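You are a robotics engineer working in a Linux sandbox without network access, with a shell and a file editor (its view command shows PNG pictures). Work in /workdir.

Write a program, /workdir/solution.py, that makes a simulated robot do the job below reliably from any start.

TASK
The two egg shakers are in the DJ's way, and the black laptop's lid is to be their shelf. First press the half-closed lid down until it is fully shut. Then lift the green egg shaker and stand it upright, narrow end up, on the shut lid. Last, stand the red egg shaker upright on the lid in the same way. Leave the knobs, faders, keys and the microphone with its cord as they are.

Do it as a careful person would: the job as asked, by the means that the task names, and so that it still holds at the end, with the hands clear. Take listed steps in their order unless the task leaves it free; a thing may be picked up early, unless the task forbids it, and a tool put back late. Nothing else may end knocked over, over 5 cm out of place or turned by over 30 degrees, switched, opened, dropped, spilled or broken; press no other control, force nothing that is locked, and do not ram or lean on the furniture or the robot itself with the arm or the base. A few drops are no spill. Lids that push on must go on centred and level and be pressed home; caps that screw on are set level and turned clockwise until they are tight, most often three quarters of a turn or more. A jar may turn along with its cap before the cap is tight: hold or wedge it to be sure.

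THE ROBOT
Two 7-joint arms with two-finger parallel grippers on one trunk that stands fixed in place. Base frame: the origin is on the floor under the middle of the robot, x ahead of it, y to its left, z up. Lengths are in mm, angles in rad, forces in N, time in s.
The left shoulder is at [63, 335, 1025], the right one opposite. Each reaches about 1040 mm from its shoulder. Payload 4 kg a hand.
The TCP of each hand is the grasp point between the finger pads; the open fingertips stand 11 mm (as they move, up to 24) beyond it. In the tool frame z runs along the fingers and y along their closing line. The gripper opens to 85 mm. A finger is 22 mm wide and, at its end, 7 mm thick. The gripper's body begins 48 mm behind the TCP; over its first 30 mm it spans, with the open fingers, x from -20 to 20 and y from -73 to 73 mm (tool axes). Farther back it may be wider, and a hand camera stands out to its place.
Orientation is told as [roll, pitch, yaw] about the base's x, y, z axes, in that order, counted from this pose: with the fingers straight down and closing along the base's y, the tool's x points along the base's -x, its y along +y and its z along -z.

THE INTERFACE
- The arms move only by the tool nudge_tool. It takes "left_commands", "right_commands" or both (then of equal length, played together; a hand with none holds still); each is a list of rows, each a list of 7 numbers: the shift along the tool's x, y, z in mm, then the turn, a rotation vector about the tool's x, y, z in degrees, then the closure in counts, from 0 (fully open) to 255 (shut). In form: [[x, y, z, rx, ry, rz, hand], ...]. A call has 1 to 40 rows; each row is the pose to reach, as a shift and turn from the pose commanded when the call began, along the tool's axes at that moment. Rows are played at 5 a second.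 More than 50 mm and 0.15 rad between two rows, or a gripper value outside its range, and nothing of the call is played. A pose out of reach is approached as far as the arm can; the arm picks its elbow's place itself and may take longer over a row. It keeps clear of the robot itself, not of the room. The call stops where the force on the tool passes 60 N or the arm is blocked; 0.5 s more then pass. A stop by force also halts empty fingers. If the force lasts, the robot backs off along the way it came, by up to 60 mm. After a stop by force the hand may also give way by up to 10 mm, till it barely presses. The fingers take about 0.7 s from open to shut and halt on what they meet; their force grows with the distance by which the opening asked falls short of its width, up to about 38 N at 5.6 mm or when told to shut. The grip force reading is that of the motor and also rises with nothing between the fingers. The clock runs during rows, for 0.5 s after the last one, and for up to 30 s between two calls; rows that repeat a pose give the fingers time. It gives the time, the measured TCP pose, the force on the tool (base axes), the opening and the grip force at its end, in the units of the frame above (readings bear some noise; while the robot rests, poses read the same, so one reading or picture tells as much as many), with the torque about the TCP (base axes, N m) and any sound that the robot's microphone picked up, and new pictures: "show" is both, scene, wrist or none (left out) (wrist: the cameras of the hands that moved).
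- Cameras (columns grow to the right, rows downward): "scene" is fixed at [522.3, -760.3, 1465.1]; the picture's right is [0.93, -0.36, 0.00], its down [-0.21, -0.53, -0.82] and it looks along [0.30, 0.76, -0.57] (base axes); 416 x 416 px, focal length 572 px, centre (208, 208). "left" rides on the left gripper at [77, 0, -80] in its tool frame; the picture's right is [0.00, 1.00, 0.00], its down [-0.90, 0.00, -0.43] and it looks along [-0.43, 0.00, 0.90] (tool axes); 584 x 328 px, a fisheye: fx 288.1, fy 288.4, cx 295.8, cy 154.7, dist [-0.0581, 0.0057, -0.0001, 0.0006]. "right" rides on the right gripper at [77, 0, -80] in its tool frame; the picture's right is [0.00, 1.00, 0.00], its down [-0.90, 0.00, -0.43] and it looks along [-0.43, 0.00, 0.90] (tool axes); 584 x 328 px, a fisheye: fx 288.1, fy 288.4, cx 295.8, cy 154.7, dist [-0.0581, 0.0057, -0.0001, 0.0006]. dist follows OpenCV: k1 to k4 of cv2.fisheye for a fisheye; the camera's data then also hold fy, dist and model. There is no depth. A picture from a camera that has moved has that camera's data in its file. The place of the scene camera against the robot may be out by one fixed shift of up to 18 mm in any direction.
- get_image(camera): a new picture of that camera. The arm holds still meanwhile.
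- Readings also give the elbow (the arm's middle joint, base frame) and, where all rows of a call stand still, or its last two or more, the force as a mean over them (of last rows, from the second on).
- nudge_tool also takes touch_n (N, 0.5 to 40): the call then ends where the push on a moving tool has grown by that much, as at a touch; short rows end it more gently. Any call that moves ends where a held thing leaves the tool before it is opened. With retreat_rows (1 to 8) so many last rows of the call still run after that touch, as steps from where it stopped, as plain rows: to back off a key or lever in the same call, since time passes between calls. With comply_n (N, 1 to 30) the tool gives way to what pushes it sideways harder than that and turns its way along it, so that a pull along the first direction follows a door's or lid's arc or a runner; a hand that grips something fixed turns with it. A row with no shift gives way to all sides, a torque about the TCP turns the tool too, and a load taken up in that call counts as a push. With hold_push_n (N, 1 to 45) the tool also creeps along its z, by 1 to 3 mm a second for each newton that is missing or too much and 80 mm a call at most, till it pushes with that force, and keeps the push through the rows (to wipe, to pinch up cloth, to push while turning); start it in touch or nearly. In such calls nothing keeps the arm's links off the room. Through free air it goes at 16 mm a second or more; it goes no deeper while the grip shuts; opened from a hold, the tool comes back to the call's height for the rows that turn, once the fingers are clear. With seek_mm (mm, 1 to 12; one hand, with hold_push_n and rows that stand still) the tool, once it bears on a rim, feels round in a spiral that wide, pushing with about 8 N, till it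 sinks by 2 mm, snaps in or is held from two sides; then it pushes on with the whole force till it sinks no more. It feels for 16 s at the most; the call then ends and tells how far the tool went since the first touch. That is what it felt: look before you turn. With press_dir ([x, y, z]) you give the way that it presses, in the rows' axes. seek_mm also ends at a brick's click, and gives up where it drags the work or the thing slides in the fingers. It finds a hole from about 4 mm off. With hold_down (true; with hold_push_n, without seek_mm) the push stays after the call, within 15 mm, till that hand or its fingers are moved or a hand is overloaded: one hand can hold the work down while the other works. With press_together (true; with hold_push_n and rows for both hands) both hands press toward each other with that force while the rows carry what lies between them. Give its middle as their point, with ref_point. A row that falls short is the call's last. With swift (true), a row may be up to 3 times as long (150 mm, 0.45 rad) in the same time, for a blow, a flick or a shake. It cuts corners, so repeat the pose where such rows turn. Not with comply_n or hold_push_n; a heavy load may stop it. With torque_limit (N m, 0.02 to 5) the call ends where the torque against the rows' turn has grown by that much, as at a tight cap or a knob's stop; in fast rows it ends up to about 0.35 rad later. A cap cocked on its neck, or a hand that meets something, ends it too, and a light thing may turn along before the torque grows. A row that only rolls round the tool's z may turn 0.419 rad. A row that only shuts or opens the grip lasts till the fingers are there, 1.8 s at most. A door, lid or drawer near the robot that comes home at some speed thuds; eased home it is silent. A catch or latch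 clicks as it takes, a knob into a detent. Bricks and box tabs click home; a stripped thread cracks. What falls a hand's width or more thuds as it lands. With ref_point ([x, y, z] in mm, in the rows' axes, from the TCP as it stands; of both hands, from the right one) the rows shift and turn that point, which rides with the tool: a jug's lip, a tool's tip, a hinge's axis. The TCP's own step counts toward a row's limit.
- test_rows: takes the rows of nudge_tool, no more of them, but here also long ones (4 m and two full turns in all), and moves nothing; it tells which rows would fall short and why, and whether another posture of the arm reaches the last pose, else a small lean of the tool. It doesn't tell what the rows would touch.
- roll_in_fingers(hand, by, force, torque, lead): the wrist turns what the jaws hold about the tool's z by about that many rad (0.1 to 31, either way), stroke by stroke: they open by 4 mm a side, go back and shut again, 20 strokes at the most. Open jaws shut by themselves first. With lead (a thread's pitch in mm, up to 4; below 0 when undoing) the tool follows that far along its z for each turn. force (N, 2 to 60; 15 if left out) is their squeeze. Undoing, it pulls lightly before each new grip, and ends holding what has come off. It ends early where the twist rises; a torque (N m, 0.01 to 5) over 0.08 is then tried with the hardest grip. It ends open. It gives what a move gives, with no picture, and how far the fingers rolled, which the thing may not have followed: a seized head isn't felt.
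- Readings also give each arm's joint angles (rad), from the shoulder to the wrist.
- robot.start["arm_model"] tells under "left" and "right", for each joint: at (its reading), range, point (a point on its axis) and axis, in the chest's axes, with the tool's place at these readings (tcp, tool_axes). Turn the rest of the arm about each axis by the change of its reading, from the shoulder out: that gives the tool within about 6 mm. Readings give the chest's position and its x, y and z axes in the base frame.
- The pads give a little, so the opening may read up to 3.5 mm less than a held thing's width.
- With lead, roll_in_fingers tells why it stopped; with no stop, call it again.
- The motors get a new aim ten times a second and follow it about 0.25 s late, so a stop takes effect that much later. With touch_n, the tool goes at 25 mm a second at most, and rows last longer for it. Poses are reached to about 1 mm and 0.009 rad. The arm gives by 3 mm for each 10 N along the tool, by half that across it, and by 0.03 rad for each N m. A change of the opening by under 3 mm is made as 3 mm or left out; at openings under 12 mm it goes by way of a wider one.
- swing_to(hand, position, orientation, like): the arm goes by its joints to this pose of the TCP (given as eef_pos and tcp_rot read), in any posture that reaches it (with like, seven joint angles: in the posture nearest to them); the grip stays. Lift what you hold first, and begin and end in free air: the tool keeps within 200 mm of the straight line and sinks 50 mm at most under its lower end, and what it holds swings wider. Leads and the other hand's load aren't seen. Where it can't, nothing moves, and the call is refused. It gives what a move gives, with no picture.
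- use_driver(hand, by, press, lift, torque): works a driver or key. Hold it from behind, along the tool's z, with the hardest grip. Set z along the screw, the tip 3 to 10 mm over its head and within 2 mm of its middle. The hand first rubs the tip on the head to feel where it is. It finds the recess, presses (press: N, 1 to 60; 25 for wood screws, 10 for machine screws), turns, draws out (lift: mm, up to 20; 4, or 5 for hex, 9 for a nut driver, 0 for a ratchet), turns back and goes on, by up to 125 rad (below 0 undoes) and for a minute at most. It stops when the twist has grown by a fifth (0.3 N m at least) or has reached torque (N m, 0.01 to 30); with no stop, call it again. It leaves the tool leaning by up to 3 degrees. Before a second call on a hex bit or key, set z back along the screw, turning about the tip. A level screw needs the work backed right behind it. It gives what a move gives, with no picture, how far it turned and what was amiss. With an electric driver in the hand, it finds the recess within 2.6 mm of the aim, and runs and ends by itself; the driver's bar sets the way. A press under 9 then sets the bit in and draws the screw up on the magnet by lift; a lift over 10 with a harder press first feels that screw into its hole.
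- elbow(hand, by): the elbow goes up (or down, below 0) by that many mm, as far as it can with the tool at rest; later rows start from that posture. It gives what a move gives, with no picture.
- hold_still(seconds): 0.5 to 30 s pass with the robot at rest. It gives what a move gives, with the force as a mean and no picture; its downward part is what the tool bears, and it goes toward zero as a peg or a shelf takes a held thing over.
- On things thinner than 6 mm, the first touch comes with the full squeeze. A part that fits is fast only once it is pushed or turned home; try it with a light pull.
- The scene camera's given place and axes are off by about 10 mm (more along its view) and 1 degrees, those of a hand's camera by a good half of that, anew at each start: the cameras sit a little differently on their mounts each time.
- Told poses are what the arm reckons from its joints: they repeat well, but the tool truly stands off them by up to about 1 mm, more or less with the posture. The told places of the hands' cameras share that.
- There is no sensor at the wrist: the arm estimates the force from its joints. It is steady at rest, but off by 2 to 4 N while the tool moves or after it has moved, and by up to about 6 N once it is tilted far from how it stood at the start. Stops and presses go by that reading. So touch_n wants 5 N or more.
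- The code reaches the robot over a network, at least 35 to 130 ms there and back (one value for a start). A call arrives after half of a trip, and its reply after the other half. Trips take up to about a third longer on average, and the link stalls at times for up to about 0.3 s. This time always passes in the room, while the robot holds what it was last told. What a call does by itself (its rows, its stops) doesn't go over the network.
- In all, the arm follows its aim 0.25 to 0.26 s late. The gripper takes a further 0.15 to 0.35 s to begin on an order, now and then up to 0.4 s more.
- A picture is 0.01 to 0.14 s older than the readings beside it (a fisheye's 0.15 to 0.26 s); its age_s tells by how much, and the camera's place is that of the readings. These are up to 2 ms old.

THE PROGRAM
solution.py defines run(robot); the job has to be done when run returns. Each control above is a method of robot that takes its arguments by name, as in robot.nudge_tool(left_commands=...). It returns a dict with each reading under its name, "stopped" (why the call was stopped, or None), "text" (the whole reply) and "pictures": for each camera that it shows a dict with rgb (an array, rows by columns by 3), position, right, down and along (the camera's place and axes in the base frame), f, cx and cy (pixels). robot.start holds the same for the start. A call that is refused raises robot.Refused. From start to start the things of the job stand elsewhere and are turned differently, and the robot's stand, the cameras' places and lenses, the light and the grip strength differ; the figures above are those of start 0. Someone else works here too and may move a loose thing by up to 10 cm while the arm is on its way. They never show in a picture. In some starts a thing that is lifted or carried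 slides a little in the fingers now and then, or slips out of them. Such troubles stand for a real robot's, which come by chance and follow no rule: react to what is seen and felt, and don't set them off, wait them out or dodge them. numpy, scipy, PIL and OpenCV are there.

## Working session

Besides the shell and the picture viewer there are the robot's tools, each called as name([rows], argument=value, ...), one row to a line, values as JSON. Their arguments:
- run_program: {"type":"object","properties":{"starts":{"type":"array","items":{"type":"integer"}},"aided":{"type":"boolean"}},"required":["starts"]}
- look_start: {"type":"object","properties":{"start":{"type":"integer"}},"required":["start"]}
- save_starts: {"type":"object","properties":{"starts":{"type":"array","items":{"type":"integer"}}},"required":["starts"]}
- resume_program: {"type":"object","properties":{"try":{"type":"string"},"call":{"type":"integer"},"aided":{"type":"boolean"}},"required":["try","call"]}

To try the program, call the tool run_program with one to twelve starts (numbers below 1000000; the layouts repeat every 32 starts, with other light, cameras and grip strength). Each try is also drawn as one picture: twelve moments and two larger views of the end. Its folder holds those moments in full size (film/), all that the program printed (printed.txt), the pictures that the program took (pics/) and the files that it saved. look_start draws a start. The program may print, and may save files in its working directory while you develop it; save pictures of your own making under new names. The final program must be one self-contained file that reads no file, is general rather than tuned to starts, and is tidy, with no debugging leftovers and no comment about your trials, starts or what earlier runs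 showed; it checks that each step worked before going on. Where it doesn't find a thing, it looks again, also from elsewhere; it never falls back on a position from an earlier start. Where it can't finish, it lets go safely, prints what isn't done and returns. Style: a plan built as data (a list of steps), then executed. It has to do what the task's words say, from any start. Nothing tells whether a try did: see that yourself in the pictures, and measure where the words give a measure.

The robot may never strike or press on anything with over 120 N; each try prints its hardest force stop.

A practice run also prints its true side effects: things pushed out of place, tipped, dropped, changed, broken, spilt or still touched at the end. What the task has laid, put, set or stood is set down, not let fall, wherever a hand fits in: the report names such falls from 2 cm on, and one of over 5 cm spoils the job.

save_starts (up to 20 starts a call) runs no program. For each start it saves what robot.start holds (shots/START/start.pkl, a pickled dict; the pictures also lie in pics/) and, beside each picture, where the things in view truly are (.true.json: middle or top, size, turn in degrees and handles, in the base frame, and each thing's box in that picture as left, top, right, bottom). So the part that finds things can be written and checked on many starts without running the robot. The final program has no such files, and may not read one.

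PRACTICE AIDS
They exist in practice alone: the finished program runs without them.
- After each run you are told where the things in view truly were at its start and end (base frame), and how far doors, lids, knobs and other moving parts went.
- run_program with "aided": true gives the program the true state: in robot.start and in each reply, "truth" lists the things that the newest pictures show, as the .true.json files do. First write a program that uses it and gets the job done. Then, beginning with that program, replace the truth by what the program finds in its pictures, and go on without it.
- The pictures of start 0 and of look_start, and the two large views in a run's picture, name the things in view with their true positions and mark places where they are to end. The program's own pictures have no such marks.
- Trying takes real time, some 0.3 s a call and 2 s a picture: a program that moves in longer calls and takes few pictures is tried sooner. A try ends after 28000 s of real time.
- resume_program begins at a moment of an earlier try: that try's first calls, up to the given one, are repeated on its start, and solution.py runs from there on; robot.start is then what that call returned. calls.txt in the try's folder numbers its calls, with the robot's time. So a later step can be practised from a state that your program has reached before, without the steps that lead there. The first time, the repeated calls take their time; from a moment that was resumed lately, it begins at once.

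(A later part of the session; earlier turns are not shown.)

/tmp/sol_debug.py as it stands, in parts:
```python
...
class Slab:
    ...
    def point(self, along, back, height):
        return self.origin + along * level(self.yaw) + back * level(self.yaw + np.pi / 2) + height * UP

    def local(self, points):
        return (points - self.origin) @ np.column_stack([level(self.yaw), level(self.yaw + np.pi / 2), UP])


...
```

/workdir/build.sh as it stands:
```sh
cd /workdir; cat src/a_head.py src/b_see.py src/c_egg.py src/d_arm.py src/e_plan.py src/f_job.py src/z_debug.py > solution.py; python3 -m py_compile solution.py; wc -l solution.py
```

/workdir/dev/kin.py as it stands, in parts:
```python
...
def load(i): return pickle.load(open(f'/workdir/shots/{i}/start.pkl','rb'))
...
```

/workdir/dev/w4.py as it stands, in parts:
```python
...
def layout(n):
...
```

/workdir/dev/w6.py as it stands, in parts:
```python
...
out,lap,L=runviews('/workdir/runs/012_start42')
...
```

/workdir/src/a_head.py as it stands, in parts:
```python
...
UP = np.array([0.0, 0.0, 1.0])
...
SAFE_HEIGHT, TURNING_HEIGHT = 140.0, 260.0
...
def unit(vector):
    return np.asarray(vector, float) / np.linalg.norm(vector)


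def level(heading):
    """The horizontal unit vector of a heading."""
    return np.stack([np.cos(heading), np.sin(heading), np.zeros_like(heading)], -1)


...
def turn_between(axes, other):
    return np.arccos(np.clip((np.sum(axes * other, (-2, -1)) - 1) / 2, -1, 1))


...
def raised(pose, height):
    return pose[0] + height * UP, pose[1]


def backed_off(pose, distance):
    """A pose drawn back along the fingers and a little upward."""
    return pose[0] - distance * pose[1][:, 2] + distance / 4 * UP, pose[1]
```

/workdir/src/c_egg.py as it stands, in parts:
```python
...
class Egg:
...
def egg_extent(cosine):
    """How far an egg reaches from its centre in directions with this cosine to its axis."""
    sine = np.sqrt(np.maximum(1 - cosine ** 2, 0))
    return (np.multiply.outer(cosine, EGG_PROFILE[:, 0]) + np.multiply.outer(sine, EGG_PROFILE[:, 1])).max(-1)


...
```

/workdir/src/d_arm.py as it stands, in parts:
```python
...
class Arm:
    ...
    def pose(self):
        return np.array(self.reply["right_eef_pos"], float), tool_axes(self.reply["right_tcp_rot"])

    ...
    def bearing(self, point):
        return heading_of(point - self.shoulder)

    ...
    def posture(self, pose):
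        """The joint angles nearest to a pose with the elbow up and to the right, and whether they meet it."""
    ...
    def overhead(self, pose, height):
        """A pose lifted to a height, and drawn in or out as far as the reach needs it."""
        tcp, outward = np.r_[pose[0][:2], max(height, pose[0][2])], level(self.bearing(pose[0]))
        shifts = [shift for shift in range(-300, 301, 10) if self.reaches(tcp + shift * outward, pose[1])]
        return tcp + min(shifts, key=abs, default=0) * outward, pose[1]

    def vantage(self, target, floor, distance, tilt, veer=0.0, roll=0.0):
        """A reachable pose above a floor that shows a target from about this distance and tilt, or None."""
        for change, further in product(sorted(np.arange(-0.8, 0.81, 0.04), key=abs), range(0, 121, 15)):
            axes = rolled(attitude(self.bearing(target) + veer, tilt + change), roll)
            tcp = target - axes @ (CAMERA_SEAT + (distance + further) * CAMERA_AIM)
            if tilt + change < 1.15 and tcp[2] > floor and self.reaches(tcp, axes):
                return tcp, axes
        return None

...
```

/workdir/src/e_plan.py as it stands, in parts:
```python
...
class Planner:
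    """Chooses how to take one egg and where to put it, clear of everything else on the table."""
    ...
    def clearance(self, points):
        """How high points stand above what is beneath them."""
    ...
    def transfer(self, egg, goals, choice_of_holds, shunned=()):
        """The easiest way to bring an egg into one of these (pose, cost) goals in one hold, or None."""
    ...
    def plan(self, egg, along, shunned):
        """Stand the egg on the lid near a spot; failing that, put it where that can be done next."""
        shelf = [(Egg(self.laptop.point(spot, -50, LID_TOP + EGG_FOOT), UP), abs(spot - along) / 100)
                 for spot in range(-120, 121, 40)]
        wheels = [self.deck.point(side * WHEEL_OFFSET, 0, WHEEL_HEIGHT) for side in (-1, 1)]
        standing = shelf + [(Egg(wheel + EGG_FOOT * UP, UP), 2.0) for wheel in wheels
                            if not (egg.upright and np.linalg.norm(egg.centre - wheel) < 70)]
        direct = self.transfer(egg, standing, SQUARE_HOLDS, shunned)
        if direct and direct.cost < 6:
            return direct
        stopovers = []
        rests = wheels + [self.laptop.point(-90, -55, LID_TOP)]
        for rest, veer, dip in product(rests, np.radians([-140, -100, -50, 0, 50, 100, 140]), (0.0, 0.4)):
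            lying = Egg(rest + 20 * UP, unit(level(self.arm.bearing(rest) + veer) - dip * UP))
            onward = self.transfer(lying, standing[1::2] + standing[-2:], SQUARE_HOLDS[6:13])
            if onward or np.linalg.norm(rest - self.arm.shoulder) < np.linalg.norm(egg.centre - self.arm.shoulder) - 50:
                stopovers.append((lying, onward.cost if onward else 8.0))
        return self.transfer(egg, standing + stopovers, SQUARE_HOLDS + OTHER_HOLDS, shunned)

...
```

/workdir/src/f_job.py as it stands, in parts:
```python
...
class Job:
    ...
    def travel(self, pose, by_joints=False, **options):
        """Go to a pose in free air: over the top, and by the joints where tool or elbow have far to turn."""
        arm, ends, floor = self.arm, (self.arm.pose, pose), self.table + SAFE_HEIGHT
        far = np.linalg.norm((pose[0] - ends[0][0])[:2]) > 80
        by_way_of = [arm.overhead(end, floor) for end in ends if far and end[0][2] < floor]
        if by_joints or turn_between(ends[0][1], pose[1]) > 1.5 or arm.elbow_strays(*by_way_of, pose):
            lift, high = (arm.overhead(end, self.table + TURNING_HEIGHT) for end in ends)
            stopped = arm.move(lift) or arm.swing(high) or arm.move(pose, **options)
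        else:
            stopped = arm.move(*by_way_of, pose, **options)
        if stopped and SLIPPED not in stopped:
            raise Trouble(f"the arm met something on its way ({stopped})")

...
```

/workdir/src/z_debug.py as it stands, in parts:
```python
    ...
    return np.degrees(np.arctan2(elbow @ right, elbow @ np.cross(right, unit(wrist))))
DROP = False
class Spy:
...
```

```bash
cd /workdir && cat src/c_egg.py; cat dev/w4.py
```

```text
# ---------------------------------------------------------------- the egg shakers

@dataclass
class Egg:
    centre: np.ndarray
    axis: np.ndarray
    misfit: float = 0.0
    seen: Sequence = ()

    @property
    def upright(self):
        return lean_of(self.axis) < np.radians(8)


def egg_extent(cosine):
    """How far an egg reaches from its centre in directions with this cosine to its axis."""
    sine = np.sqrt(np.maximum(1 - cosine ** 2, 0))
    return (np.multiply.outer(cosine, EGG_PROFILE[:, 0]) + np.multiply.outer(sine, EGG_PROFILE[:, 1])).max(-1)


class Outline:
    """The planes through a camera that graze one coloured patch where nothing hides its edge."""

    def __init__(self, view, pixels):
        rays = view.local_rays(pixels)
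        self.view, self.ray = view, unit(rays.mean(0))
        right = unit(np.cross([0, 1, 0], self.ray))
        ways = level(np.linspace(0, 2 * np.pi, 48, endpoint=False))[:, :2] @ [right, np.cross(self.ray, right)]
        extents = (rays / (rays @ self.ray)[:, None]) @ ways.T
        normals = ways - (extents.max(0) + 0.2 / view.focal[0])[:, None] * self.ray
        grazed = pixels[extents.argmax(0)]
        free = view.clear(grazed[:, None] + [(0, 0), (3, 0), (-3, 0), (0, 3), (0, -3)]).all(1)
        self.normals = (normals / np.linalg.norm(normals, axis=1, keepdims=True))[free]
        self.rough = view.at + view.axes @ self.ray * 22.0 / np.sin(np.arctan(extents.max(0).mean()))

    def gaps(self, centre, axis):
        """By how many pixels an egg in this pose would stand out over each plane."""
        offset, axis = (centre - self.view.at) @ self.view.axes, axis @ self.view.axes
        return (self.normals @ offset + egg_extent(self.normals @ axis)) * self.view.focal[0] / np.linalg.norm(offset)

    def misses(self, point):
        return np.linalg.norm(np.cross(point - self.view.at, self.view.axes @ self.ray))


def outlines(view, colour):
    """The outlines of all round patches of an egg's colour."""
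    red, green, blue = np.moveaxis(cv2.GaussianBlur(view.rgb, (0, 0), 0.7).astype(np.float32), -1, 0)
    if colour == "green":
        chroma, least = green - np.maximum(red, blue) - 0.5 * np.maximum(red - blue, 0), 0.14
    else:
        chroma, least = red - np.maximum(green, blue) - 1.5 * np.maximum(green - blue, 0), 0.3
    mask = (chroma > least * (np.maximum.reduce([red, green, blue]) + 15)) & (chroma > 10)
    mask = cv2.morphologyEx(mask.astype(np.uint8), cv2.MORPH_OPEN, np.ones((3, 3), np.uint8))
    _, labels, boxes, _ = cv2.connectedComponentsWithStats(mask)
    square, disc = np.ones((7, 7), np.uint8), cv2.getStructuringElement(cv2.MORPH_ELLIPSE, (13, 13))
    found = []
    for label, (x, y, width, height, area) in enumerate(boxes):
        if label == 0 or area < 50:
            continue
        box = np.s_[max(y - 8, 0):y + height + 8, max(x - 8, 0):x + width + 8]
        patch = labels[box] == label
        tint = chroma[box] * cv2.dilate(patch.astype(np.uint8), square)
        full = np.maximum(cv2.dilate(tint, square), 0.5 * np.median(tint[patch]))
        fine = cv2.resize(tint / full, None, fx=4, fy=4, interpolation=cv2.INTER_CUBIC) > 0.5
        fine = cv2.morphologyEx(fine.astype(np.uint8), cv2.MORPH_OPEN, disc)
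        contours = cv2.findContours(fine, cv2.RETR_EXTERNAL, cv2.CHAIN_APPROX_NONE)[0]
        contour = max(contours, key=cv2.contourArea, default=None)
        if contour is None or cv2.contourArea(contour) <= 0.75 * cv2.contourArea(cv2.convexHull(contour)):
            continue
        outline = Outline(view, (contour[:, 0] + 0.5) / 4 - 0.5 + [box[1].start, box[0].start])
        if len(outline.normals) >= 24:
            found.append(outline)
    return found


def fit_egg(seen, centre, axis, turning=False):
    """The egg pose near this one that fills the outlines best.

    Beside the pose, the fit allows for blur that swells all outlines and for a small shift of each view.
    """
    sideways = np.linalg.svd([axis])[2][1:] * turning
    stiffness = np.r_[0, 0, 0, 0.01, 0.01, 3, np.full(3 * len(seen), 2.5)]

    def pose(x):
        return centre + x[:3], unit(axis + x[3:5] @ sideways / 30)

    def gaps(x):
        (middle, way), shifts = pose(x), x[6:].reshape(-1, 3)
        return x[5] + np.concatenate([each.gaps(middle + shift, way) for each, shift in zip(seen, shifts)])

    best = least_squares(lambda x: np.r_[gaps(x), stiffness * x], np.zeros(len(stiffness)), loss="soft_l1", max_nfev=30)
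    return Egg(*pose(best.x), np.mean(abs(gaps(best.x))), seen)


def find_egg(views, colour, near, radius, axis=None):
    """The egg that these views agree on within a radius of a place, or None. A given axis is kept."""
    patches, choices = [outlines(view, colour) for view in views], []
    for seed in (outline for each in patches for outline in each):
        if np.linalg.norm(seed.rough - near) < radius and not any(seed in choice.seen for choice in choices):
            nearest = [min(each, key=lambda outline: outline.misses(seed.rough)) for each in patches if each]
            seen = [outline for outline in nearest if outline.misses(seed.rough) < 40]
            egg = fit_egg(seen, seed.rough, UP if axis is None else axis)
            if axis is None:
                fits = [fit_egg(seen, egg.centre, way, True) for way in [UP, *level(np.arange(6) * np.pi / 3)]]
                fits = [fit for fit in fits if lean_of(fit.axis) < 2.5 and 1.4 * fit.misfit + 0.1 < egg.misfit]
                egg = min(fits, key=lambda fit: fit.misfit, default=egg)
            choices.append(egg)
    choices = [egg for egg in choices if egg.misfit < 1.2]
    return min(choices, key=lambda egg: (egg.misfit + 0.5) / len(egg.seen), default=None)


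def egg_shift(view, colour, egg):
    """How far one picture shows an egg from where it is thought to be, or None if it doesn't show it."""
    outline = min(outlines(view, colour), key=lambda each: each.misses(egg.centre), default=None)
    if outline is None or outline.misses(egg.centre) > 130:
        return None
    seen, sight = fit_egg([outline], outline.rough, egg.axis), unit(egg.centre - view.at)
    shift = seen.centre - egg.centre
    # Glare eats into an outline, whose size then tells little about the distance.
    return shift if seen.misfit < 0.7 else shift - (shift @ sight) * sight


def find_pair(views, shoulder):
    """A green and a red egg that stand side by side within the arm's reach, or None."""
    def standing(colour):
        eggs = [fit_egg([outline], outline.rough, UP) for view in views for outline in outlines(view, colour)]
        return [egg for egg in eggs if egg.misfit < 1.0 and np.linalg.norm(egg.centre - shoulder) < 1050]

    pairs = [(green, red) for green, red in product(standing("green"), standing("red"))
             if abs(np.linalg.norm(green.centre - red.centre) - 2 * WHEEL_OFFSET) < 130
             and abs(green.centre[2] - red.centre[2]) < 70]
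    return min(pairs, key=lambda pair: pair[0].misfit + pair[1].misfit, default=None)


def refine_mount(views, mount, eggs):
    """The camera seat near this one at which the views agree best on where the standing eggs are."""
    def fingertips(seat):
        for view in views:
            view.remount(seat)
        tcp, tool, _ = views[0].hand
        return (tcp + 10 * tool[:, 2] - views[0].at) @ views[0].axes

    def errors(x):
        drift = np.r_[(fingertips(x[:6]) - tips) / [0.2, 0.25, 0.8], (x[3:6] - mount[3:]) / 0.005]
        centres = x[6:].reshape(-1, 3)
        return np.concatenate([drift] + [each.gaps(c, UP) for egg, c in zip(eggs, centres) for each in egg.seen])

    tips = fingertips(mount)
    first = np.concatenate([mount] + [egg.centre for egg in eggs])
    best = least_squares(errors, first, loss="soft_l1", f_scale=0.7, x_scale="jac")
    seat = best.x[:6] if np.mean(abs(best.fun)) < 0.8 else mount
    fingertips(seat)
    return seat

import sys,glob,pickle,time
src=''.join(open('/workdir/src/'+f).read() for f in ('a_head.py','b_see.py','c_egg.py','d_arm.py','e_plan.py'))
exec(src); sys.path.insert(0,'/workdir/dev'); import kin
np.set_printoptions(precision=1,suppress=True,linewidth=200)
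class R: pass
def layout(n):
    r=R(); r.start=kin.load(n); arm=Arm(r); T=kin.truth(n)
    lap=[t for t in T if t['name']=='laptop'][0]; laptop=Slab(np.r_[lap['centre'][:2],800.],np.radians(lap['yaw']))
    L=pickle.load(open('/workdir/runs/004_start%d/log.pkl'%n,'rb')); N={x['name']:x for t,r in L for x in r.get('truth',[])}
    a,b=(np.array(N['controller %s gain knob'%s]['pivot']) for s in('left','right')); yaw=heading_of(b-a)
    deck=Slab(np.r_[((a+b)/2-49.5*level(yaw+np.pi/2))[:2],800.],yaw)
    arm.leftmost=arm.bearing(deck.point(-118,0,0))+.2
    eggs=sorted([np.array(x['centre']) for x in T if x['name']=='egg shaker'],key=lambda c:-c[1])
    return arm,deck,laptop,eggs
def one(args):
    n,colour,where,head=args
    arm,deck,laptop,eggs=layout(n); rng=np.random.default_rng(head)
    others=[Egg(eggs[1],UP)] if colour=='g' else [Egg(laptop.point(-80,-50,57),UP)]
    P=Planner(arm,deck,laptop,others); u=-100 if colour=='g' else 100
    front=deck.local(laptop.point(u,-117,0))[1]
    c={'gap':deck.point(u,(72+front)/2,20 if front>140 else 32),'lid':laptop.point(u*.6+10,-60,49),'mid':laptop.point(u*.6+10,0,49),'far':laptop.point(u*.6+10,70,49),'deck':deck.point(u*1.0,-80,60)}[where]
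    egg=Egg(c,unit(level(arm.bearing(c)+np.radians(head))-0.38*UP)); out=''
    for k in range(4):
        t=P.plan(egg,-80 if colour=='g' else 40,[])
        if t is None: return out+'X'
        egg=t.goal; onlid=abs(laptop.local(egg.centre)[1])<100
        out+=('S' if onlid else 'w') if egg.upright else ('l' if onlid else 'r')
        if k==0: out='%.0f'%t.cost+out
        if out[-1]=='S': return out
    return out+'?'
if __name__=='__main__':
    from multiprocessing import Pool
    t0=time.time()
    with Pool() as p:
      for n in (1,18):
        for colour in 'gr':
            print(n,colour,' | '.join(w+' '+' '.join('%-4s'%x for x in p.map(one,[(n,colour,w,h) for h in range(0,360,45)])) for w in('gap','lid','mid','far')),'%.0f'%(time.time()-t0),flush=True)
```

```bash
cd /workdir && python3 - <<'E'
p='src/d_arm.py'; s=open(p).read()
s=s.replace('''    def vantage(self, target''','''    def aloft(self, pose, height):
        """A pose overhead, its fingers leaned outward as far as it takes to keep the elbow to the right."""
        right = level(self.bearing(pose[0]) - np.pi / 2)
        leaned = [self.overhead((pose[0], Rotation.from_rotvec(lean * right).as_matrix() @ pose[1]), height)
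                  for lean in (0.0, 0.15, 0.3, 0.5, 0.7)]
        return next((each for each in leaned if self.posture(each)[1]), leaned[0])

    def vantage(self, target''')
open(p,'w').write(s)
p='src/f_job.py'; s=open(p).read()
s=s.replace("lift, high = (arm.overhead(end, self.table + TURNING_HEIGHT) for end in ends)","lift, high = (arm.aloft(end, self.table + TURNING_HEIGHT) for end in ends)")
open(p,'w').write(s)
p='src/e_plan.py'; s=open(p).read()
s=s.replace('''        shelf = [(Egg(self.laptop.point(spot, -50''','''        if not egg.upright:
            sunk = egg_extent(-egg.axis[2]) - self.clearance(egg.centre)
            egg = Egg(egg.centre + np.clip(sunk, 0, 3) * UP, egg.axis)
        shelf = [(Egg(self.laptop.point(spot, -50''')
s=s.replace('''            onward = self.transfer(lying,''','''            if np.linalg.norm(lying.centre - egg.centre) < 40 and lying.axis @ egg.axis > 0.97:
                continue
            onward = self.transfer(lying,''')
open(p,'w').write(s)
E
sh build.sh; cat dev/lib.py | head -20
cat > dev/w14.py <<'E'
exec(open('/workdir/dev/w4.py').read().split("if __name__")[0].replace("def one","def one_old"))
def one(args):
    n,colour,where,head=args
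    arm,deck,laptop,eggs=layout(n)
    others=[Egg(eggs[1],UP)] if colour=='g' else [Egg(laptop.point(-80,-50,57),UP)]
    P=Planner(arm,deck,laptop,others); u=-100 if colour=='g' else 100
    front=deck.local(laptop.point(u,-117,0))[1]
    c={'gap':deck.point(u,(72+front)/2,20 if front>140 else 32),'lid':laptop.point(u*.6+10,-60,49),'mid':laptop.point(u*.6+10,0,49),'wheel':deck.point(u*1.18,0,69)}[where]
    egg=Egg(c,unit(level(arm.bearing(c)+np.radians(head))-(0.05 if where=='wheel' else 0.38)*UP)); out=''
    for k in range(4):
        t=P.plan(egg,-80 if colour=='g' else 40,[])
        if t is None: return out+'X'
        for end in (backed_off(t.pick.pose,70),raised(t.place.pose,26)):
            h=arm.aloft(end,1060); out+='%d'%round(turn_between(h[1],end[1])*10) if arm.posture(h)[1] else '!'
        egg=t.goal; onlid=abs(laptop.local(egg.centre)[1])<100
        out+=('S' if onlid else 'w') if egg.upright else ('l' if onlid else 'r')
        if out[-1]=='S': return out
        if not egg.upright: egg=Egg(egg.centre-2.5*UP,egg.axis)
    return out+'?'
if __name__=='__main__':
    from multiprocessing import Pool
    t0=time.time()
    with Pool() as p:
      for n in (1,18,10):
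        for colour in 'gr':
            for w in('gap','lid','mid','wheel'): print(n,colour,w,' '.join('%-7s'%x for x in p.map(one,[(n,colour,w,h) for h in range(0,360,45)])),'%.0f'%(time.time()-t0),flush=True)
E
ls runs | grep ^004; timeout 560 python3 dev/w14.py
```

```text
1149 solution.py
import sys,glob,pickle,time,re
exec(''.join(open('/workdir/src/'+f).read() for f in ('a_head.py','b_see.py','c_egg.py','d_arm.py','e_plan.py')))
sys.path.insert(0,'/workdir/dev'); import kin
np.set_printoptions(precision=1,suppress=True,linewidth=200)
def hand(r): return (np.array(r['right_eef_pos']),Rotation.from_euler('xyz',r['right_tcp_rot']).as_matrix()@FINGERS_DOWN,r['right_finger_gap'])
def runviews(d):
    """[(call number, View)] with the run's own calibration, and laptop truth"""
    L=pickle.load(open(d+'/log.pkl','rb')); out=[]; last=None
    for i,(n,k,r) in enumerate(L):
        if n=='get_image' and k['camera']=='right': out.append((i+1,View(r['pictures']['right'],hand(last))))
        elif n!='get_image': last=r
    n=int(d.split('start')[1])%32; T=kin.truth(n)
    vs=[v for _,v in out[:4]]; m=calibrate_mount(vs)
    for v in vs: v.remount(m)
    E=sorted([np.array(x['centre']) for x in T if x['name']=='egg shaker'],key=lambda c:-c[1])
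    eggs=[find_egg(vs,c,e,100,UP) for c,e in zip(('green','red'),E)]
    m=refine_mount(vs,m,eggs)
    for _,v in out: v.remount(m)
    lap=[t for t in T if t['name']=='laptop'][0]
    return out,Slab(np.r_[lap['centre'][:2],800.],np.radians(lap['yaw'])),L
004_start1
004_start10
004_start14
004_start18
004_start2
004_start29
004_start3
004_start5
1 g gap 01r00S  00r00S  00r00S  00r00S  00r00S  00r00S  00r00S  00r00S  9
1 g lid 00r00S  00r00S  00r00S  00r00S  00S     00r00S  00r00S  00r00S  19
1 g mid 00r01r00S 00r00S  00r00S  00r00S  00S     00S     00r00S  00r00S  27
1 g wheel 01r00S  01r00S  01r00S  00S     00S     00S     00S     00r00S  35
1 r gap 00r01r00S 00r00w00S 00r00S  00r00S  00r00S  00r00S  00r00S  00r01r00S 49
1 r lid 00r01r00S 00r00w00S 00r00S  00r00S  00r00S  00r00S  00r00S  00r00w00S 61
1 r mid 00r01r00S 00r00r00S 00r00S  00r00S  00r00S  00r00S  00r00S  00r01r00S 75
1 r wheel 00r00w00S 00r00S  00r00S  00S     00S     00S     00r00S  00r00S  85
18 g gap 00r30S  00r30S  00r30S  00r00S  00r00S  00r00S  00r30S  00r30S  96
18 g lid 00r30S  00r30S  00r30S  00r30S  00S     00S     00r00S  00r00S  103
18 g mid 00l00r30S 00r30S  00r30S  00r00S  00S     00r00S  00r00S  00r30S  112
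18 g wheel 00r30S  00r10S  00r30S  00S     00S     00S     00S     10S     119
18 r gap 00r30S  00r30S  00r30S  00S     00r00S  00r00S  00r00S  00r30S  132
18 r lid 00r00r30S 00r30S  00r30S  00r00S  00S     00r00S  00r00S  00r00S  144
18 r mid X       00r00r30S X       00r00S  X       00r00S  X       00r00r30S 159
18 r wheel 00r30S  00r30S  00r30S  00S     00S     00S     00S     00r30S  170
10 g gap 00r30S  00r30S  30r30S  00r30S  00r00S  00r00S  00l00S  00r30S  188
10 g lid 00r30S  00r30S  10r30S  10r30S  00S     10r30S  00S     10r30S  207
10 g mid 00r30S  00r30S  00r30S  10r30S  00S     00S     00S     10r30S  228
10 g wheel 30S     50S     00r30S  00r30S  00S     00S     00S     30S     233
10 r gap 00r30S  00r30S  00r50S  00r50S  00r30S  10r30S  00r30S  00r00S  256
10 r lid 00r30S  00r30S  00r30S  00r30S  00S     00S     00S     00r30S  282
10 r mid 00r50S  00r30S  00r30S  00r30S  00S     00S     00S     00r30S  308
10 r wheel 00r30S  30S     30S     00S     00S     00S     00S     30S     317
```

```bash
cd /workdir && sed -i 's/^DROP = False/DROP = True/' solution.py; grep -n "^DROP" solution.py
```

```text
1121:DROP = True
```

run_program(starts=[207,205,234,242])

```text
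start 207: the program ran to its end; ended at 187 s after 113 calls; force stops 0; side effects: none; picture: runs/033_start207/film.png
truly, at the start (base frame, mm): laptop lid middle [913.0, -122.0, 885.0], turned to 30.0 degrees (shut 0.0, open 116.0); egg shaker middle [633.0, -240.0, 879.0], turned -6.0 degrees; laptop middle [902.0, -133.0, 810.0], turned -45.0 degrees; egg shaker middle [810.0, -365.0, 879.0], turned -29.0 degrees; broadcast microphone middle [372.0, -81.0, 1203.0], turned to -0.0 degrees (shut -40.0, open 30.0); controller left play key middle [538.0, -277.0, 837.0], slid to -0.0 (shut 0.0, open 2.0); controller left cue key middle [558.0, -296.0, 837.0], slid to -0.0 (shut 0.0, open 2.0); controller left pad one middle [560.0, -255.0, 837.0], slid to -0.0 (shut 0.0, open 2.0); controller left sync key middle [577.0, -315.0, 837.0], slid to -0.0 (shut 0.0, open 2.0); controller left pad two middle [576.0, -270.0, 837.0], slid to -0.0 (shut 0.0, open 2.0); controller left pad three middle [592.0, -286.0, 837.0], slid to -0.0 (shut 0.0, open 2.0); controller left pad four middle [607.0, -301.0, 837.0], slid to -0.0 (shut 0.0, open 2.0); controller left tempo slider middle [621.0, -319.0, 843.0], slid to 20.0 (shut 0.0, open 40.0); jog wheel cover middle [455.0, -166.0, 800.0], turned -153.0 degrees; controller crossfader middle [650.0, -389.0, 843.0], slid to 22.0 (shut 0.0, open 44.0); left jog wheel middle [649.0, -222.0, 844.0], turned to -0.0 degrees (shut 0.0, open 360.0)
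truly, at the end (base frame, mm): laptop lid middle [901.0, -134.0, 826.0], turned to -0.0 degrees (shut 0.0, open 116.0); egg shaker middle [813.0, -121.0, 857.0], turned 36.0 degrees; laptop middle [902.0, -133.0, 810.0], turned -45.0 degrees; egg shaker middle [899.0, -204.0, 857.0], turned -34.0 degrees; microphone yoke middle [404.0, -58.0, 1234.0], turned to 0.0 degrees (shut -60.0, open 60.0); broadcast microphone middle [372.0, -81.0, 1203.0], turned to -0.0 degrees (shut -40.0, open 30.0); microphone boom arm middle [486.0, 89.0, 1334.0], turned to -0.0 degrees (shut -22.0, open 25.0); controller left gain knob middle [741.0, -242.0, 846.0], turned to 135.0 degrees (shut 0.0, open 270.0); controller left treble knob middle [724.0, -260.0, 846.0], turned to 135.0 degrees (shut 0.0, open 270.0); controller browse knob middle [767.0, -270.0, 845.0], turned to 0.0 degrees (shut 0.0, open 270.0); controller left bass knob middle [706.0, -278.0, 846.0], turned to 135.0 degrees (shut 0.0, open 270.0); controller master knob middle [746.0, -292.0, 846.0], turned to 135.0 degrees (shut 0.0, open 270.0); controller right gain knob middle [795.0, -295.0, 846.0], turned to 135.0 degrees (shut 0.0, open 270.0); left jog wheel middle [649.0, -222.0, 844.0], turned to 3.4 degrees (shut 0.0, open 360.0); controller left filter knob middle [688.0, -296.0, 846.0], turned to 135.0 degrees (shut 0.0, open 270.0); controller right treble knob middle [778.0, -313.0, 846.0], turned to 135.0 degrees (shut 0.0, open 270.0)
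truly, parts that move: laptop lid turns from 0 (shut) to 116 (open) degrees: 30 at the start, -0 to 30 on the way, -0 at the end; broadcast microphone turns from -40 (shut) to 30 (open) degrees: -0 at the start, -0 to -0 on the way, -0 at the end; controller left play key slides from 0 (shut) to 2 (open) mm: -0 at the start, -0 to -0 on the way, -0 at the end; controller left cue key slides from 0 (shut) to 2 (open) mm: -0 at the start, -0 to -0 on the way, -0 at the end; controller left pad one slides from 0 (shut) to 2 (open) mm: -0 at the start, -0 to -0 on the way, -0 at the end; controller left sync key slides from 0 (shut) to 2 (open) mm: -0 at the start, -0 to -0 on the way, -0 at the end; controller left pad two slides from 0 (shut) to 2 (open) mm: -0 at the start, -0 to -0 on the way, -0 at the end; controller left pad three slides from 0 (shut) to 2 (open) mm: -0 at the start, -0 to -0 on the way, -0 at the end
Done: see that the idle hand is clear.
Done: find the egg shakers and the controller.
Done: press the laptop's lid shut.
The green egg shaker slipped out of the fingers; looking for it.
Done: stand the green egg shaker on the lid.
Done: stand the red egg shaker on the lid.
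Done: check the shelf with the hand clear.

start 205: the program ran to its end; ended at 204 s after 115 calls; force stops 0; side effects: none; picture: runs/033_start205/film.png
truly, at the start (base frame, mm): laptop lid middle [976.0, -23.0, 884.0], turned to 29.3 degrees (shut 0.0, open 116.0); egg shaker middle [636.0, -145.0, 879.0], turned -77.0 degrees; laptop middle [966.0, -32.0, 810.0], turned -46.0 degrees; egg shaker middle [817.0, -316.0, 879.0], turned -135.0 degrees; broadcast microphone middle [372.0, -11.0, 1203.0], turned to -0.0 degrees (shut -40.0, open 30.0); controller left play key middle [538.0, -206.0, 837.0], slid to -0.0 (shut 0.0, open 2.0); mixer channel one fader middle [558.0, 250.0, 880.0], slid to 57.0 (shut 0.0, open 60.0); mixer channel one pan knob middle [586.0, 278.0, 886.0], turned to 135.0 degrees (shut 0.0, open 270.0); controller left cue key middle [558.0, -225.0, 837.0], slid to -0.0 (shut 0.0, open 2.0); controller left pad one middle [560.0, -184.0, 837.0], slid to -0.0 (shut 0.0, open 2.0); mixer channel one echo knob middle [602.0, 294.0, 889.0], turned to 0.0 degrees (shut 0.0, open 270.0); controller left pad two middle [576.0, -200.0, 837.0], slid to -0.0 (shut 0.0, open 2.0); mixer channel two fader middle [576.0, 228.0, 879.0], slid to 54.0 (shut 0.0, open 60.0); controller left sync key middle [577.0, -244.0, 837.0], slid to -0.0 (shut 0.0, open 2.0); mixer channel one monitor knob middle [618.0, 310.0, 892.0], turned to 0.0 degrees (shut 0.0, open 270.0); mixer channel two pan knob middle [607.0, 258.0, 886.0], turned to 135.0 degrees (shut 0.0, open 270.0)
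truly, at the end (base frame, mm): laptop lid middle [964.0, -34.0, 826.0], turned to -0.0 degrees (shut 0.0, open 116.0); egg shaker middle [872.0, -13.0, 857.0], turned -92.0 degrees; laptop middle [966.0, -32.0, 810.0], turned -46.0 degrees; egg shaker middle [954.0, -99.0, 857.0], turned -110.0 degrees; controller left gain knob middle [741.0, -171.0, 846.0], turned to 135.0 degrees (shut 0.0, open 270.0); controller browse knob middle [767.0, -199.0, 845.0], turned to 0.0 degrees (shut 0.0, open 270.0); controller right gain knob middle [795.0, -225.0, 846.0], turned to 135.0 degrees (shut 0.0, open 270.0); controller left treble knob middle [724.0, -189.0, 846.0], turned to 135.0 degrees (shut 0.0, open 270.0); controller master knob middle [746.0, -221.0, 846.0], turned to 135.0 degrees (shut 0.0, open 270.0); controller right treble knob middle [778.0, -242.0, 846.0], turned to 135.0 degrees (shut 0.0, open 270.0); controller cord middle [795.0, -138.0, 806.0]; controller left bass knob middle [706.0, -207.0, 846.0], turned to 135.0 degrees (shut 0.0, open 270.0); drumstick middle [723.0, -86.0, 807.0], turned 134.0 degrees; controller right bass knob middle [760.0, -260.0, 846.0], turned to 135.0 degrees (shut 0.0, open 270.0); drumstick middle [722.0, -65.0, 807.0], turned 134.0 degrees; controller load key middle [729.0, -238.0, 837.0], slid to -0.0 (shut 0.0, open 2.0)
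truly, parts that move: laptop lid turns from 0 (shut) to 116 (open) degrees: 29.3 at the start, -0 to 29.3 on the way, -0 at the end; broadcast microphone turns from -40 (shut) to 30 (open) degrees: -0 at the start, -0 to -0 on the way, -0 at the end; controller left play key slides from 0 (shut) to 2 (open) mm: -0 at the start, -0 to -0 on the way, -0 at the end; mixer channel one fader slides from 0 (shut) to 60 (open) mm: 57 at the start, 57 to 57 on the way, 57 at the end; mixer channel one pan knob turns from 0 (shut) to 270 (open) degrees: 135 at the start, 135 to 135 on the way, 135 at the end; controller left cue key slides from 0 (shut) to 2 (open) mm: -0 at the start, -0 to -0 on the way, -0 at the end; controller left pad one slides from 0 (shut) to 2 (open) mm: -0 at the start, -0 to -0 on the way, -0 at the end; mixer channel one echo knob turns from 0 (shut) to 270 (open) degrees: 0 at the start, 0 to 0 on the way, 0 at the end
Done: see that the idle hand is clear.
Done: find the egg shakers and the controller.
Done: press the laptop's lid shut.
The green egg shaker slipped out of the fingers; looking for it.
Done: stand the green egg shaker on the lid.
Done: stand the red egg shaker on the lid.
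Done: check the shelf with the hand clear.

start 234: the program ran to its end; ended at 189 s after 113 calls; force stops 0; side effects: none; picture: runs/033_start234/film.png
truly, at the start (base frame, mm): laptop lid middle [658.0, -682.0, 885.0], turned to 30.0 degrees (shut 0.0, open 116.0); egg shaker middle [431.0, -562.0, 879.0], turned -166.0 degrees; laptop middle [644.0, -682.0, 810.0], turned -90.0 degrees; egg shaker middle [419.0, -796.0, 879.0], turned -84.0 degrees; controller left pad one middle [315.0, -527.0, 837.0], slid to -0.0 (shut 0.0, open 2.0); mixer channel one pan knob middle [661.0, -218.0, 886.0], turned to 135.0 degrees (shut 0.0, open 270.0); left jog wheel middle [402.0, -566.0, 844.0], turned to -0.0 degrees (shut 0.0, open 360.0); controller left pad two middle [316.0, -549.0, 837.0], slid to -0.0 (shut 0.0, open 2.0); controller left play key middle [284.0, -527.0, 837.0], slid to -0.0 (shut 0.0, open 2.0); mixer channel three fader middle [622.0, -275.0, 880.0], slid to 57.0 (shut 0.0, open 60.0); controller left pad three middle [316.0, -571.0, 837.0], slid to -0.0 (shut 0.0, open 2.0); controller left cue key middle [285.0, -554.0, 837.0], slid to -0.0 (shut 0.0, open 2.0); mixer channel one echo knob middle [684.0, -218.0, 889.0], turned to 0.0 degrees (shut 0.0, open 270.0); controller left pad four middle [316.0, -593.0, 837.0], slid to -0.0 (shut 0.0, open 2.0); controller left sync key middle [285.0, -581.0, 837.0], slid to -0.0 (shut 0.0, open 2.0); controller left tempo slider middle [313.0, -615.0, 843.0], slid to 20.0 (shut 0.0, open 40.0)
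truly, at the end (base frame, mm): laptop lid middle [642.0, -682.0, 826.0], turned to -0.0 degrees (shut 0.0, open 116.0); egg shaker middle [589.0, -602.0, 857.0], turned -118.0 degrees; laptop middle [644.0, -682.0, 810.0], turned -90.0 degrees; egg shaker middle [589.0, -720.0, 857.0], turned -62.0 degrees; controller left gain knob middle [452.0, -645.0, 846.0], turned to 135.0 degrees (shut 0.0, open 270.0); controller left treble knob middle [427.0, -646.0, 846.0], turned to 135.0 degrees (shut 0.0, open 270.0); controller browse knob middle [451.0, -683.0, 845.0], turned to 0.0 degrees (shut 0.0, open 270.0); controller left bass knob middle [402.0, -646.0, 846.0], turned to 135.0 degrees (shut 0.0, open 270.0); controller master knob middle [421.0, -684.0, 846.0], turned to 135.0 degrees (shut 0.0, open 270.0); left jog wheel middle [402.0, -566.0, 844.0], turned to -1.9 degrees (shut 0.0, open 360.0); controller right gain knob middle [453.0, -721.0, 846.0], turned to 135.0 degrees (shut 0.0, open 270.0); controller left filter knob middle [377.0, -646.0, 846.0], turned to 135.0 degrees (shut 0.0, open 270.0); controller right treble knob middle [428.0, -722.0, 846.0], turned to 135.0 degrees (shut 0.0, open 270.0); controller load key middle [397.0, -684.0, 837.0], slid to -0.0 (shut 0.0, open 2.0); controller right bass knob middle [403.0, -722.0, 846.0], turned to 135.0 degrees (shut 0.0, open 270.0); controller left channel fader middle [356.0, -664.0, 843.0], slid to 40.0 (shut 0.0, open 40.0)
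truly, parts that move: laptop lid turns from 0 (shut) to 116 (open) degrees: 30 at the start, -0 to 30 on the way, -0 at the end; controller left pad one slides from 0 (shut) to 2 (open) mm: -0 at the start, -0 to -0 on the way, -0 at the end; mixer channel one pan knob turns from 0 (shut) to 270 (open) degrees: 135 at the start, 135 to 135 on the way, 135 at the end; left jog wheel turns from 0 (shut) to 360 (open) degrees: -0 at the start, -3.4 to 0.5 on the way, -1.9 at the end; controller left pad two slides from 0 (shut) to 2 (open) mm: -0 at the start, -0 to -0 on the way, -0 at the end; controller left play key slides from 0 (shut) to 2 (open) mm: -0 at the start, -0 to -0 on the way, -0 at the end; mixer channel three fader slides from 0 (shut) to 60 (open) mm: 57 at the start, 57 to 57 on the way, 57 at the end; controller left pad three slides from 0 (shut) to 2 (open) mm: -0 at the start, -0 to -0 on the way, -0 at the end
Done: see that the idle hand is clear.
Done: find the egg shakers and the controller.
Done: press the laptop's lid shut.
The green egg shaker slipped out of the fingers; looking for it.
Done: stand the green egg shaker on the lid.
Done: stand the red egg shaker on the lid.
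Done: check the shelf with the hand clear.

start 242: the program ran to its end; ended at 193 s after 113 calls; force stops 0; side effects: none; picture: runs/033_start242/film.png
truly, at the start (base frame, mm): laptop lid middle [1013.0, -59.0, 883.0], turned to 28.8 degrees (shut 0.0, open 116.0); egg shaker middle [643.0, -206.0, 879.0], turned 15.0 degrees; laptop middle [1002.0, -67.0, 810.0], turned -52.0 degrees; egg shaker middle [796.0, -373.0, 879.0], turned -124.0 degrees; microphone yoke middle [404.0, -58.0, 1234.0], turned to 0.0 degrees (shut -60.0, open 60.0); broadcast microphone middle [372.0, -81.0, 1203.0], turned to -0.0 degrees (shut -40.0, open 30.0); controller left play key middle [538.0, -277.0, 837.0], slid to -0.0 (shut 0.0, open 2.0); controller left pad one middle [560.0, -255.0, 837.0], slid to -0.0 (shut 0.0, open 2.0); controller left cue key middle [558.0, -296.0, 837.0], slid to -0.0 (shut 0.0, open 2.0); jog wheel cover middle [455.0, -166.0, 800.0], turned -153.0 degrees; controller left pad two middle [576.0, -270.0, 837.0], slid to -0.0 (shut 0.0, open 2.0); controller left sync key middle [577.0, -315.0, 837.0], slid to -0.0 (shut 0.0, open 2.0); controller left pad three middle [592.0, -286.0, 837.0], slid to -0.0 (shut 0.0, open 2.0); mixer channel one fader middle [558.0, 180.0, 880.0], slid to 57.0 (shut 0.0, open 60.0); mixer channel two fader middle [576.0, 157.0, 879.0], slid to 54.0 (shut 0.0, open 60.0); controller left pad four middle [607.0, -301.0, 837.0], slid to -0.0 (shut 0.0, open 2.0)
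truly, at the end (base frame, mm): laptop lid middle [1001.0, -68.0, 826.0], turned to -0.0 degrees (shut 0.0, open 116.0); egg shaker middle [913.0, -38.0, 857.0], turned 9.0 degrees; laptop middle [1002.0, -67.0, 810.0], turned -52.0 degrees; egg shaker middle [990.0, -131.0, 857.0], turned -103.0 degrees; microphone yoke middle [404.0, -58.0, 1234.0], turned to 0.0 degrees (shut -60.0, open 60.0); broadcast microphone middle [372.0, -81.0, 1203.0], turned to -0.0 degrees (shut -40.0, open 30.0); controller left gain knob middle [741.0, -242.0, 846.0], turned to 135.0 degrees (shut 0.0, open 270.0); controller browse knob middle [767.0, -270.0, 845.0], turned to 0.0 degrees (shut 0.0, open 270.0); controller cord middle [800.0, -204.0, 807.0]; mixer main fader middle [692.0, -34.0, 873.0], slid to -0.0 (shut 0.0, open 60.0); controller right gain knob middle [795.0, -295.0, 846.0], turned to 135.0 degrees (shut 0.0, open 270.0); controller left treble knob middle [724.0, -260.0, 846.0], turned to 135.0 degrees (shut 0.0, open 270.0); drumstick middle [722.0, -136.0, 807.0], turned 134.0 degrees; drumstick middle [723.0, -157.0, 807.0], turned 134.0 degrees; controller master knob middle [746.0, -292.0, 846.0], turned to 135.0 degrees (shut 0.0, open 270.0); controller right treble knob middle [778.0, -313.0, 846.0], turned to 135.0 degrees (shut 0.0, open 270.0)
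truly, parts that move: laptop lid turns from 0 (shut) to 116 (open) degrees: 28.8 at the start, -0 to 28.8 on the way, -0 at the end; microphone yoke turns from -60 (shut) to 60 (open) degrees: 0 at the start, 0 to 0 on the way, 0 at the end; broadcast microphone turns from -40 (shut) to 30 (open) degrees: -0 at the start, -0 to -0 on the way, -0 at the end; controller left play key slides from 0 (shut) to 2 (open) mm: -0 at the start, -0 to -0 on the way, -0 at the end; controller left pad one slides from 0 (shut) to 2 (open) mm: -0 at the start, -0 to -0 on the way, -0 at the end; controller left cue key slides from 0 (shut) to 2 (open) mm: -0 at the start, -0 to -0 on the way, -0 at the end; controller left pad two slides from 0 (shut) to 2 (open) mm: -0 at the start, -0 to -0 on the way, -0 at the end; controller left sync key slides from 0 (shut) to 2 (open) mm: -0 at the start, -0 to -0 on the way, -0 at the end
Done: see that the idle hand is clear.
Done: find the egg shakers and the controller.
Done: press the laptop's lid shut.
Done: stand the green egg shaker on the lid.
The red egg shaker slipped out of the fingers; looking for it.
Done: stand the red egg shaker on the lid.
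Done: check the shelf with the hand clear.
```

```bash
cd /workdir && python3 dev/brief.py 033; python3 dev/w11.py 033
```

```text
033_start205 sw-1..102 swings 7 deck q0.71 z800.1 lap 30 q0.65 press 28.84 lap 0 q0.78 |g 35/0.0 g38.7 DROP10/17 i0.25/2 |g 90/1.0 c45:5 g56.4 d3.79 d3.79 i0.28/2 |g 70/0.0 g38.7 REF d2.5 i0.21/2 |r 50/0.0 g42.1 d4.67 d4.57 i0.2/2
033_start207 sw35..70 swings 7 deck q0.67 z800.9 lap 31 q0.61 press 28.98 lap 0 q0.39 |g 25/0.0 c70:4 c45:4 c45:5 c0:5 g40.3 DROP5/13 i0.42/2 |g 90/1.0 g56.3 d0.31 i0.28/2 |g 50/0.0 g39.2 REF d0.39 i0.25/2 |r 35/0.0 g40.0 d2.32 i0.2/2
033_start234 sw29..77 swings 6 deck q0.7 z798.8 lap 31 q0.56 press 30.1 lap 5 q0.52 |g 25/0.0 g40.2 DROP5/11 i0.23/2 |g 110/0.0 g38.6 d22.14 d22.14 i0.4/2 |g 60/0.0 g38.6 REF d8.25 d8.15 i0.18/2 |r 20/0.0 g41.3 d2.54 i0.15/2
033_start242 sw23..77 swings 7 deck q0.72 z800.0 lap 29 q0.5 press 29.16 lap 0 q0.55 |g 40/0.0 g41.2 d2.05 i0.41/2 |r 50/0.0 g39.9 DROP4/19 i0.23/2 |r 90/-1.0 g56.1 d2.42 i0.25/2 |r 70/0.0 g40.3 REF d-0.35 i0.22/2
033_start205 | 72:fore#80nu 77:fore#81sw 104:fore#60nu 107:fore#61nu | -27:fore#80nu -26:fore#81sw -13:fore#60nu -9:wrist#61nu
033_start207 | 95:fore#61nu 98:fore#62nu 105:fore#84nu 108:fore#58nu | -22:fore#61nu -17:wrist#62nu -13:fore#58nu -12:fore#59nu
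033_start234 | 100:fore#60nu 101:fore#58nu 101:fore#59nu 102:fore#56nu | 63:wrist#40nu 75:wrist#42nu 76:wrist#61nu 78:fore#56nu
033_start242 | 41:upper#88nu 42:upper#90nu 53:upper#92nu 55:upper#94nu | -34:fore#94nu -33:fore#90nu -33:fore#92nu -32:fore#96nu
```

```bash
cd /workdir && awk '/DROP/{f=1} f' runs/033_start234/notes.txt | cut -c1-150 | sed -e 's/  */ /g' | sed -n 5,52p | cut -c1-140; python3 - <<'E'
import pickle,numpy as np
L=pickle.load(open('/workdir/runs/033_start234/log.pkl','rb'))
for i,(n,k,r) in enumerate(L):
    if 56<=i+1<=66 and n!='get_image': print(i+1,n,r['right_eef_pos'],r['right_contact_force'],r['right_moment'],r['right_finger_gap'],r.get('sound'),(r['stopped'] or '')[:170])
E
```

```text
 #42 nudge 66.8 [ 417. -581. 943.] gap 85.0 sw 50 [-1.99 0.78 -1.41 2.29 1.27 0.2 -0.33] 
inspect green [ 574.77 -607.82 847.72] [ 0.93 -0.36 -0.06] 0.23 2
plan green 110.0 0.0 85.0 [ 400.21 -567.22 869.88] [ 0.83 -0.56 0. ] 2.26
 #44 nudge 73.9 [ 441. -598. 1059.] gap 85.0 sw 67 [-2.03 0.87 -1.83 2.01 0.91 0.68 -0.1 ] 
 #45 swing 77.0 [ 551. -596. 1059.] gap 85.0 sw 46 [-1.15 0.68 -1.26 1.34 0.79 1.31 -0.42] 
 #46 nudge 78.6 [ 551. -596. 944.] gap 85.0 sw 44 [-1.14 0.77 -1.14 1.58 0.92 1.03 -0.57] 
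close_in 70 [ 0.76 -0.73 2.63]
 #48 nudge 79.7 [ 557. -599. 916.] gap 85.0 sw 45 [-1.12 0.82 -1.11 1.6 0.97 0.99 -0.61] 
close_in 45 [ 1.03 -1.1 3.01]
 #50 nudge 80.8 [ 558. -601. 917.] gap 85.0 sw 45 [-1.11 0.82 -1.11 1.59 0.97 1. -0.61] 
close_in 45 [ 1.07 -0.7 2.94]
 #52 nudge 84.2 [ 569. -606. 862.] gap 85.0 sw 45 [-1.08 0.9 -1.03 1.62 1.07 0.9 -0.66] 
close_in 0 [ 0.04 -1.45 -0.2 ]
 #54 nudge 86.3 [ 569. -605. 862.] gap 38.6 sw 45 [-1.08 0.91 -1.03 1.62 1.06 0.9 -0.66] 
grip 38.6
 #55 nudge 87.6 [ 569. -605. 892.] gap 38.6 sw 45 [-1.09 0.87 -1.07 1.58 1. 0.95 -0.61] 
 #56 nudge 90.6 [ 394. -563. 906.] gap 38.2 sw 31 [-1.52 0.51 -1.2 2.17 0.98 0.61 -0.93] 
 #57 nudge 92.1 [ 395. -562. 903.] gap 38.2 sw 31 [-1.51 0.51 -1.18 2.18 0.99 0.6 -0.94] stopped in row 5 (right hand): the force on the too
set_down 22.14 stopped in row 5 (right hand): the force on the tool changed
 #58 nudge 93.3 [ 394. -563. 903.] gap 38.2 sw 30 [-1.51 0.5 -1.18 2.19 1. 0.59 -0.95] stopped in row 3 (right hand): the force on the tool 
set_down 22.14 stopped in row 3 (right hand): the force on the tool changed
 #59 nudge 95.0 [ 394. -563. 903.] gap 63.2 sw 30 [-1.51 0.5 -1.18 2.19 1. 0.59 -0.95] 
 #60 nudge 97.4 [ 374. -551. 995.] gap 63.2 sw 32 [-1.9 0.42 -1.63 2.07 0.69 0.84 -0.66] 
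 #61 nudge 98.6 [ 362. -541. 987.] gap 85.0 sw 34 [-1.7 0.47 -1.5 1.95 0.61 1.06 -0.63] 
 #63 nudge 100.5 [ 348. -560. 984.] gap 85.0 sw 51 [-1.89 0.67 -1.7 1.99 0.74 1.08 -0.21] 
inspect green [ 390.62 -559.74 868.67] [ 0.83 -0.55 -0.04] 0.4 2
plan green 60.0 0.0 85.0 [ 589.2 -600.7 855.88] [0. 0. 1.] 1.91
 #65 nudge 102.6 [ 371. -578. 1059.] gap 85.0 sw 52 [-1.84 0.64 -1.74 1.74 0.65 1.29 -0.12] 
 #66 swing 105.4 [ 423. -582. 1059.] gap 85.0 sw 40 [-1.07 0.7 -1. 1.13 0.47 1.82 -0.39] 
 #67 nudge 106.8 [ 422. -581. 955.] gap 85.0 sw 43 [-0.95 0.98 -0.9 1.04 0.5 1.93 -0.41] 
close_in 70 [-0.03 -0.59 -0.4 ]
 #69 nudge 107.9 [ 412. -575. 928.] gap 85.0 sw 42 [-0.98 0.98 -0.89 1.15 0.5 1.83 -0.43] 
close_in 45 [-0.2 -0.71 -0.37]
 #71 nudge 109.1 [ 412. -575. 928.] gap 85.0 sw 42 [-0.98 0.98 -0.89 1.15 0.5 1.83 -0.43] 
close_in 45 [-0.1 -0.42 -0.25]
 #73 nudge 112.5 [ 392. -561. 879.] gap 85.0 sw 42 [-1.02 1. -0.89 1.31 0.52 1.68 -0.46] 
close_in 0 [-1. -1.71 -0.42]
 #75 nudge 114.6 [ 392. -561. 879.] gap 38.6 sw 42 [-1.02 1. -0.89 1.31 0.52 1.68 -0.46] 
grip 38.6
 #76 nudge 115.8 [ 392. -561. 910.] gap 38.6 sw 42 [-1.02 0.96 -0.89 1.28 0.48 1.74 -0.45] 
 #77 nudge 117.6 [ 392. -561. 1059.] gap 38.6 sw 38 [-1.16 0.63 -1.04 1.27 0.42 1.77 -0.41] 
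REFUSED swing
 #78 nudge 123.0 [ 580. -600. 1059.] gap 38.6 sw 36 [-1.6 0.6 -1.2 2. 0.3 -0.03 0.36] 
 #79 swing 129.3 [ 580. -600. 1059.] gap 38.6 sw 49 [-1.66 0.76 -1.41 2. -1.32 -0.21 2.06] 
 #80 nudge 131.9 [ 580. -601. 883.] gap 38.2 sw 76 [-1.55 1.38 -1.39 2.15 -0.6 -0.66 1.85] 
 #81 nudge 135.6 [ 580. -601. 866.] gap 38.2 sw 76 [-1.55 1.42 -1.36 2.15 -0.54 -0.67 1.84] stopped in row 15 (right hand): the force on the
set_down 8.25 stopped in row 15 (right hand): the force on the tool change
 #82 nudge 137.0 [ 580. -601. 865.] gap 38.2 sw 77 [-1.55 1.43 -1.36 2.15 -0.52 -0.67 1.84] stopped in row 4 (right hand): the force on the 
56 nudge_tool [393.8, -562.9, 905.6] [-0.7, 1.3, -1.5] [-0.17, -0.18, -0.19] 38.2 None 
57 nudge_tool [394.7, -562.4, 902.7] [0.3, 1.8, 1.4] [-0.09, 0.18, -0.12] 38.2 None stopped in row 5 (right hand): the force on the tool changed by as much as was asked; the commanded pose now lies on the row's line, as far along as the tool got
58 nudge_tool [393.8, -562.7, 902.7] [-1.7, 0.8, 1.6] [0.02, -0.04, -0.01] 38.2 None stopped in row 3 (right hand): the force on the tool changed by as much as was asked; the commanded pose now lies on the row's line, as far along as the tool got
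59 nudge_tool [393.9, -562.7, 902.7] [-1.4, 0.7, 0.7] [0.03, -0.03, -0.01] 63.2 None 
60 nudge_tool [374.1, -551.2, 994.8] [0.7, 0.6, -1.8] [-0.2, 0.01, -0.05] 63.2 None 
61 nudge_tool [362.5, -541.4, 987.2] [-0.2, 0.4, -0.2] [0.03, 0.01, -0.03] 85.0 None 
63 nudge_tool [347.6, -559.7, 984.1] [-0.3, 1.3, -0.5] [-0.23, 0.04, -0.11] 85.0 None 
65 nudge_tool [370.7, -578.1, 1059.2] [0.2, 1.9, -1.7] [-0.31, -0.03, -0.14] 85.0 None 
66 swing_to [423.4, -582.1, 1059.2] [-0.7, 0.9, -1.2] [-0.35, -0.18, -0.17] 85.0 None 
```

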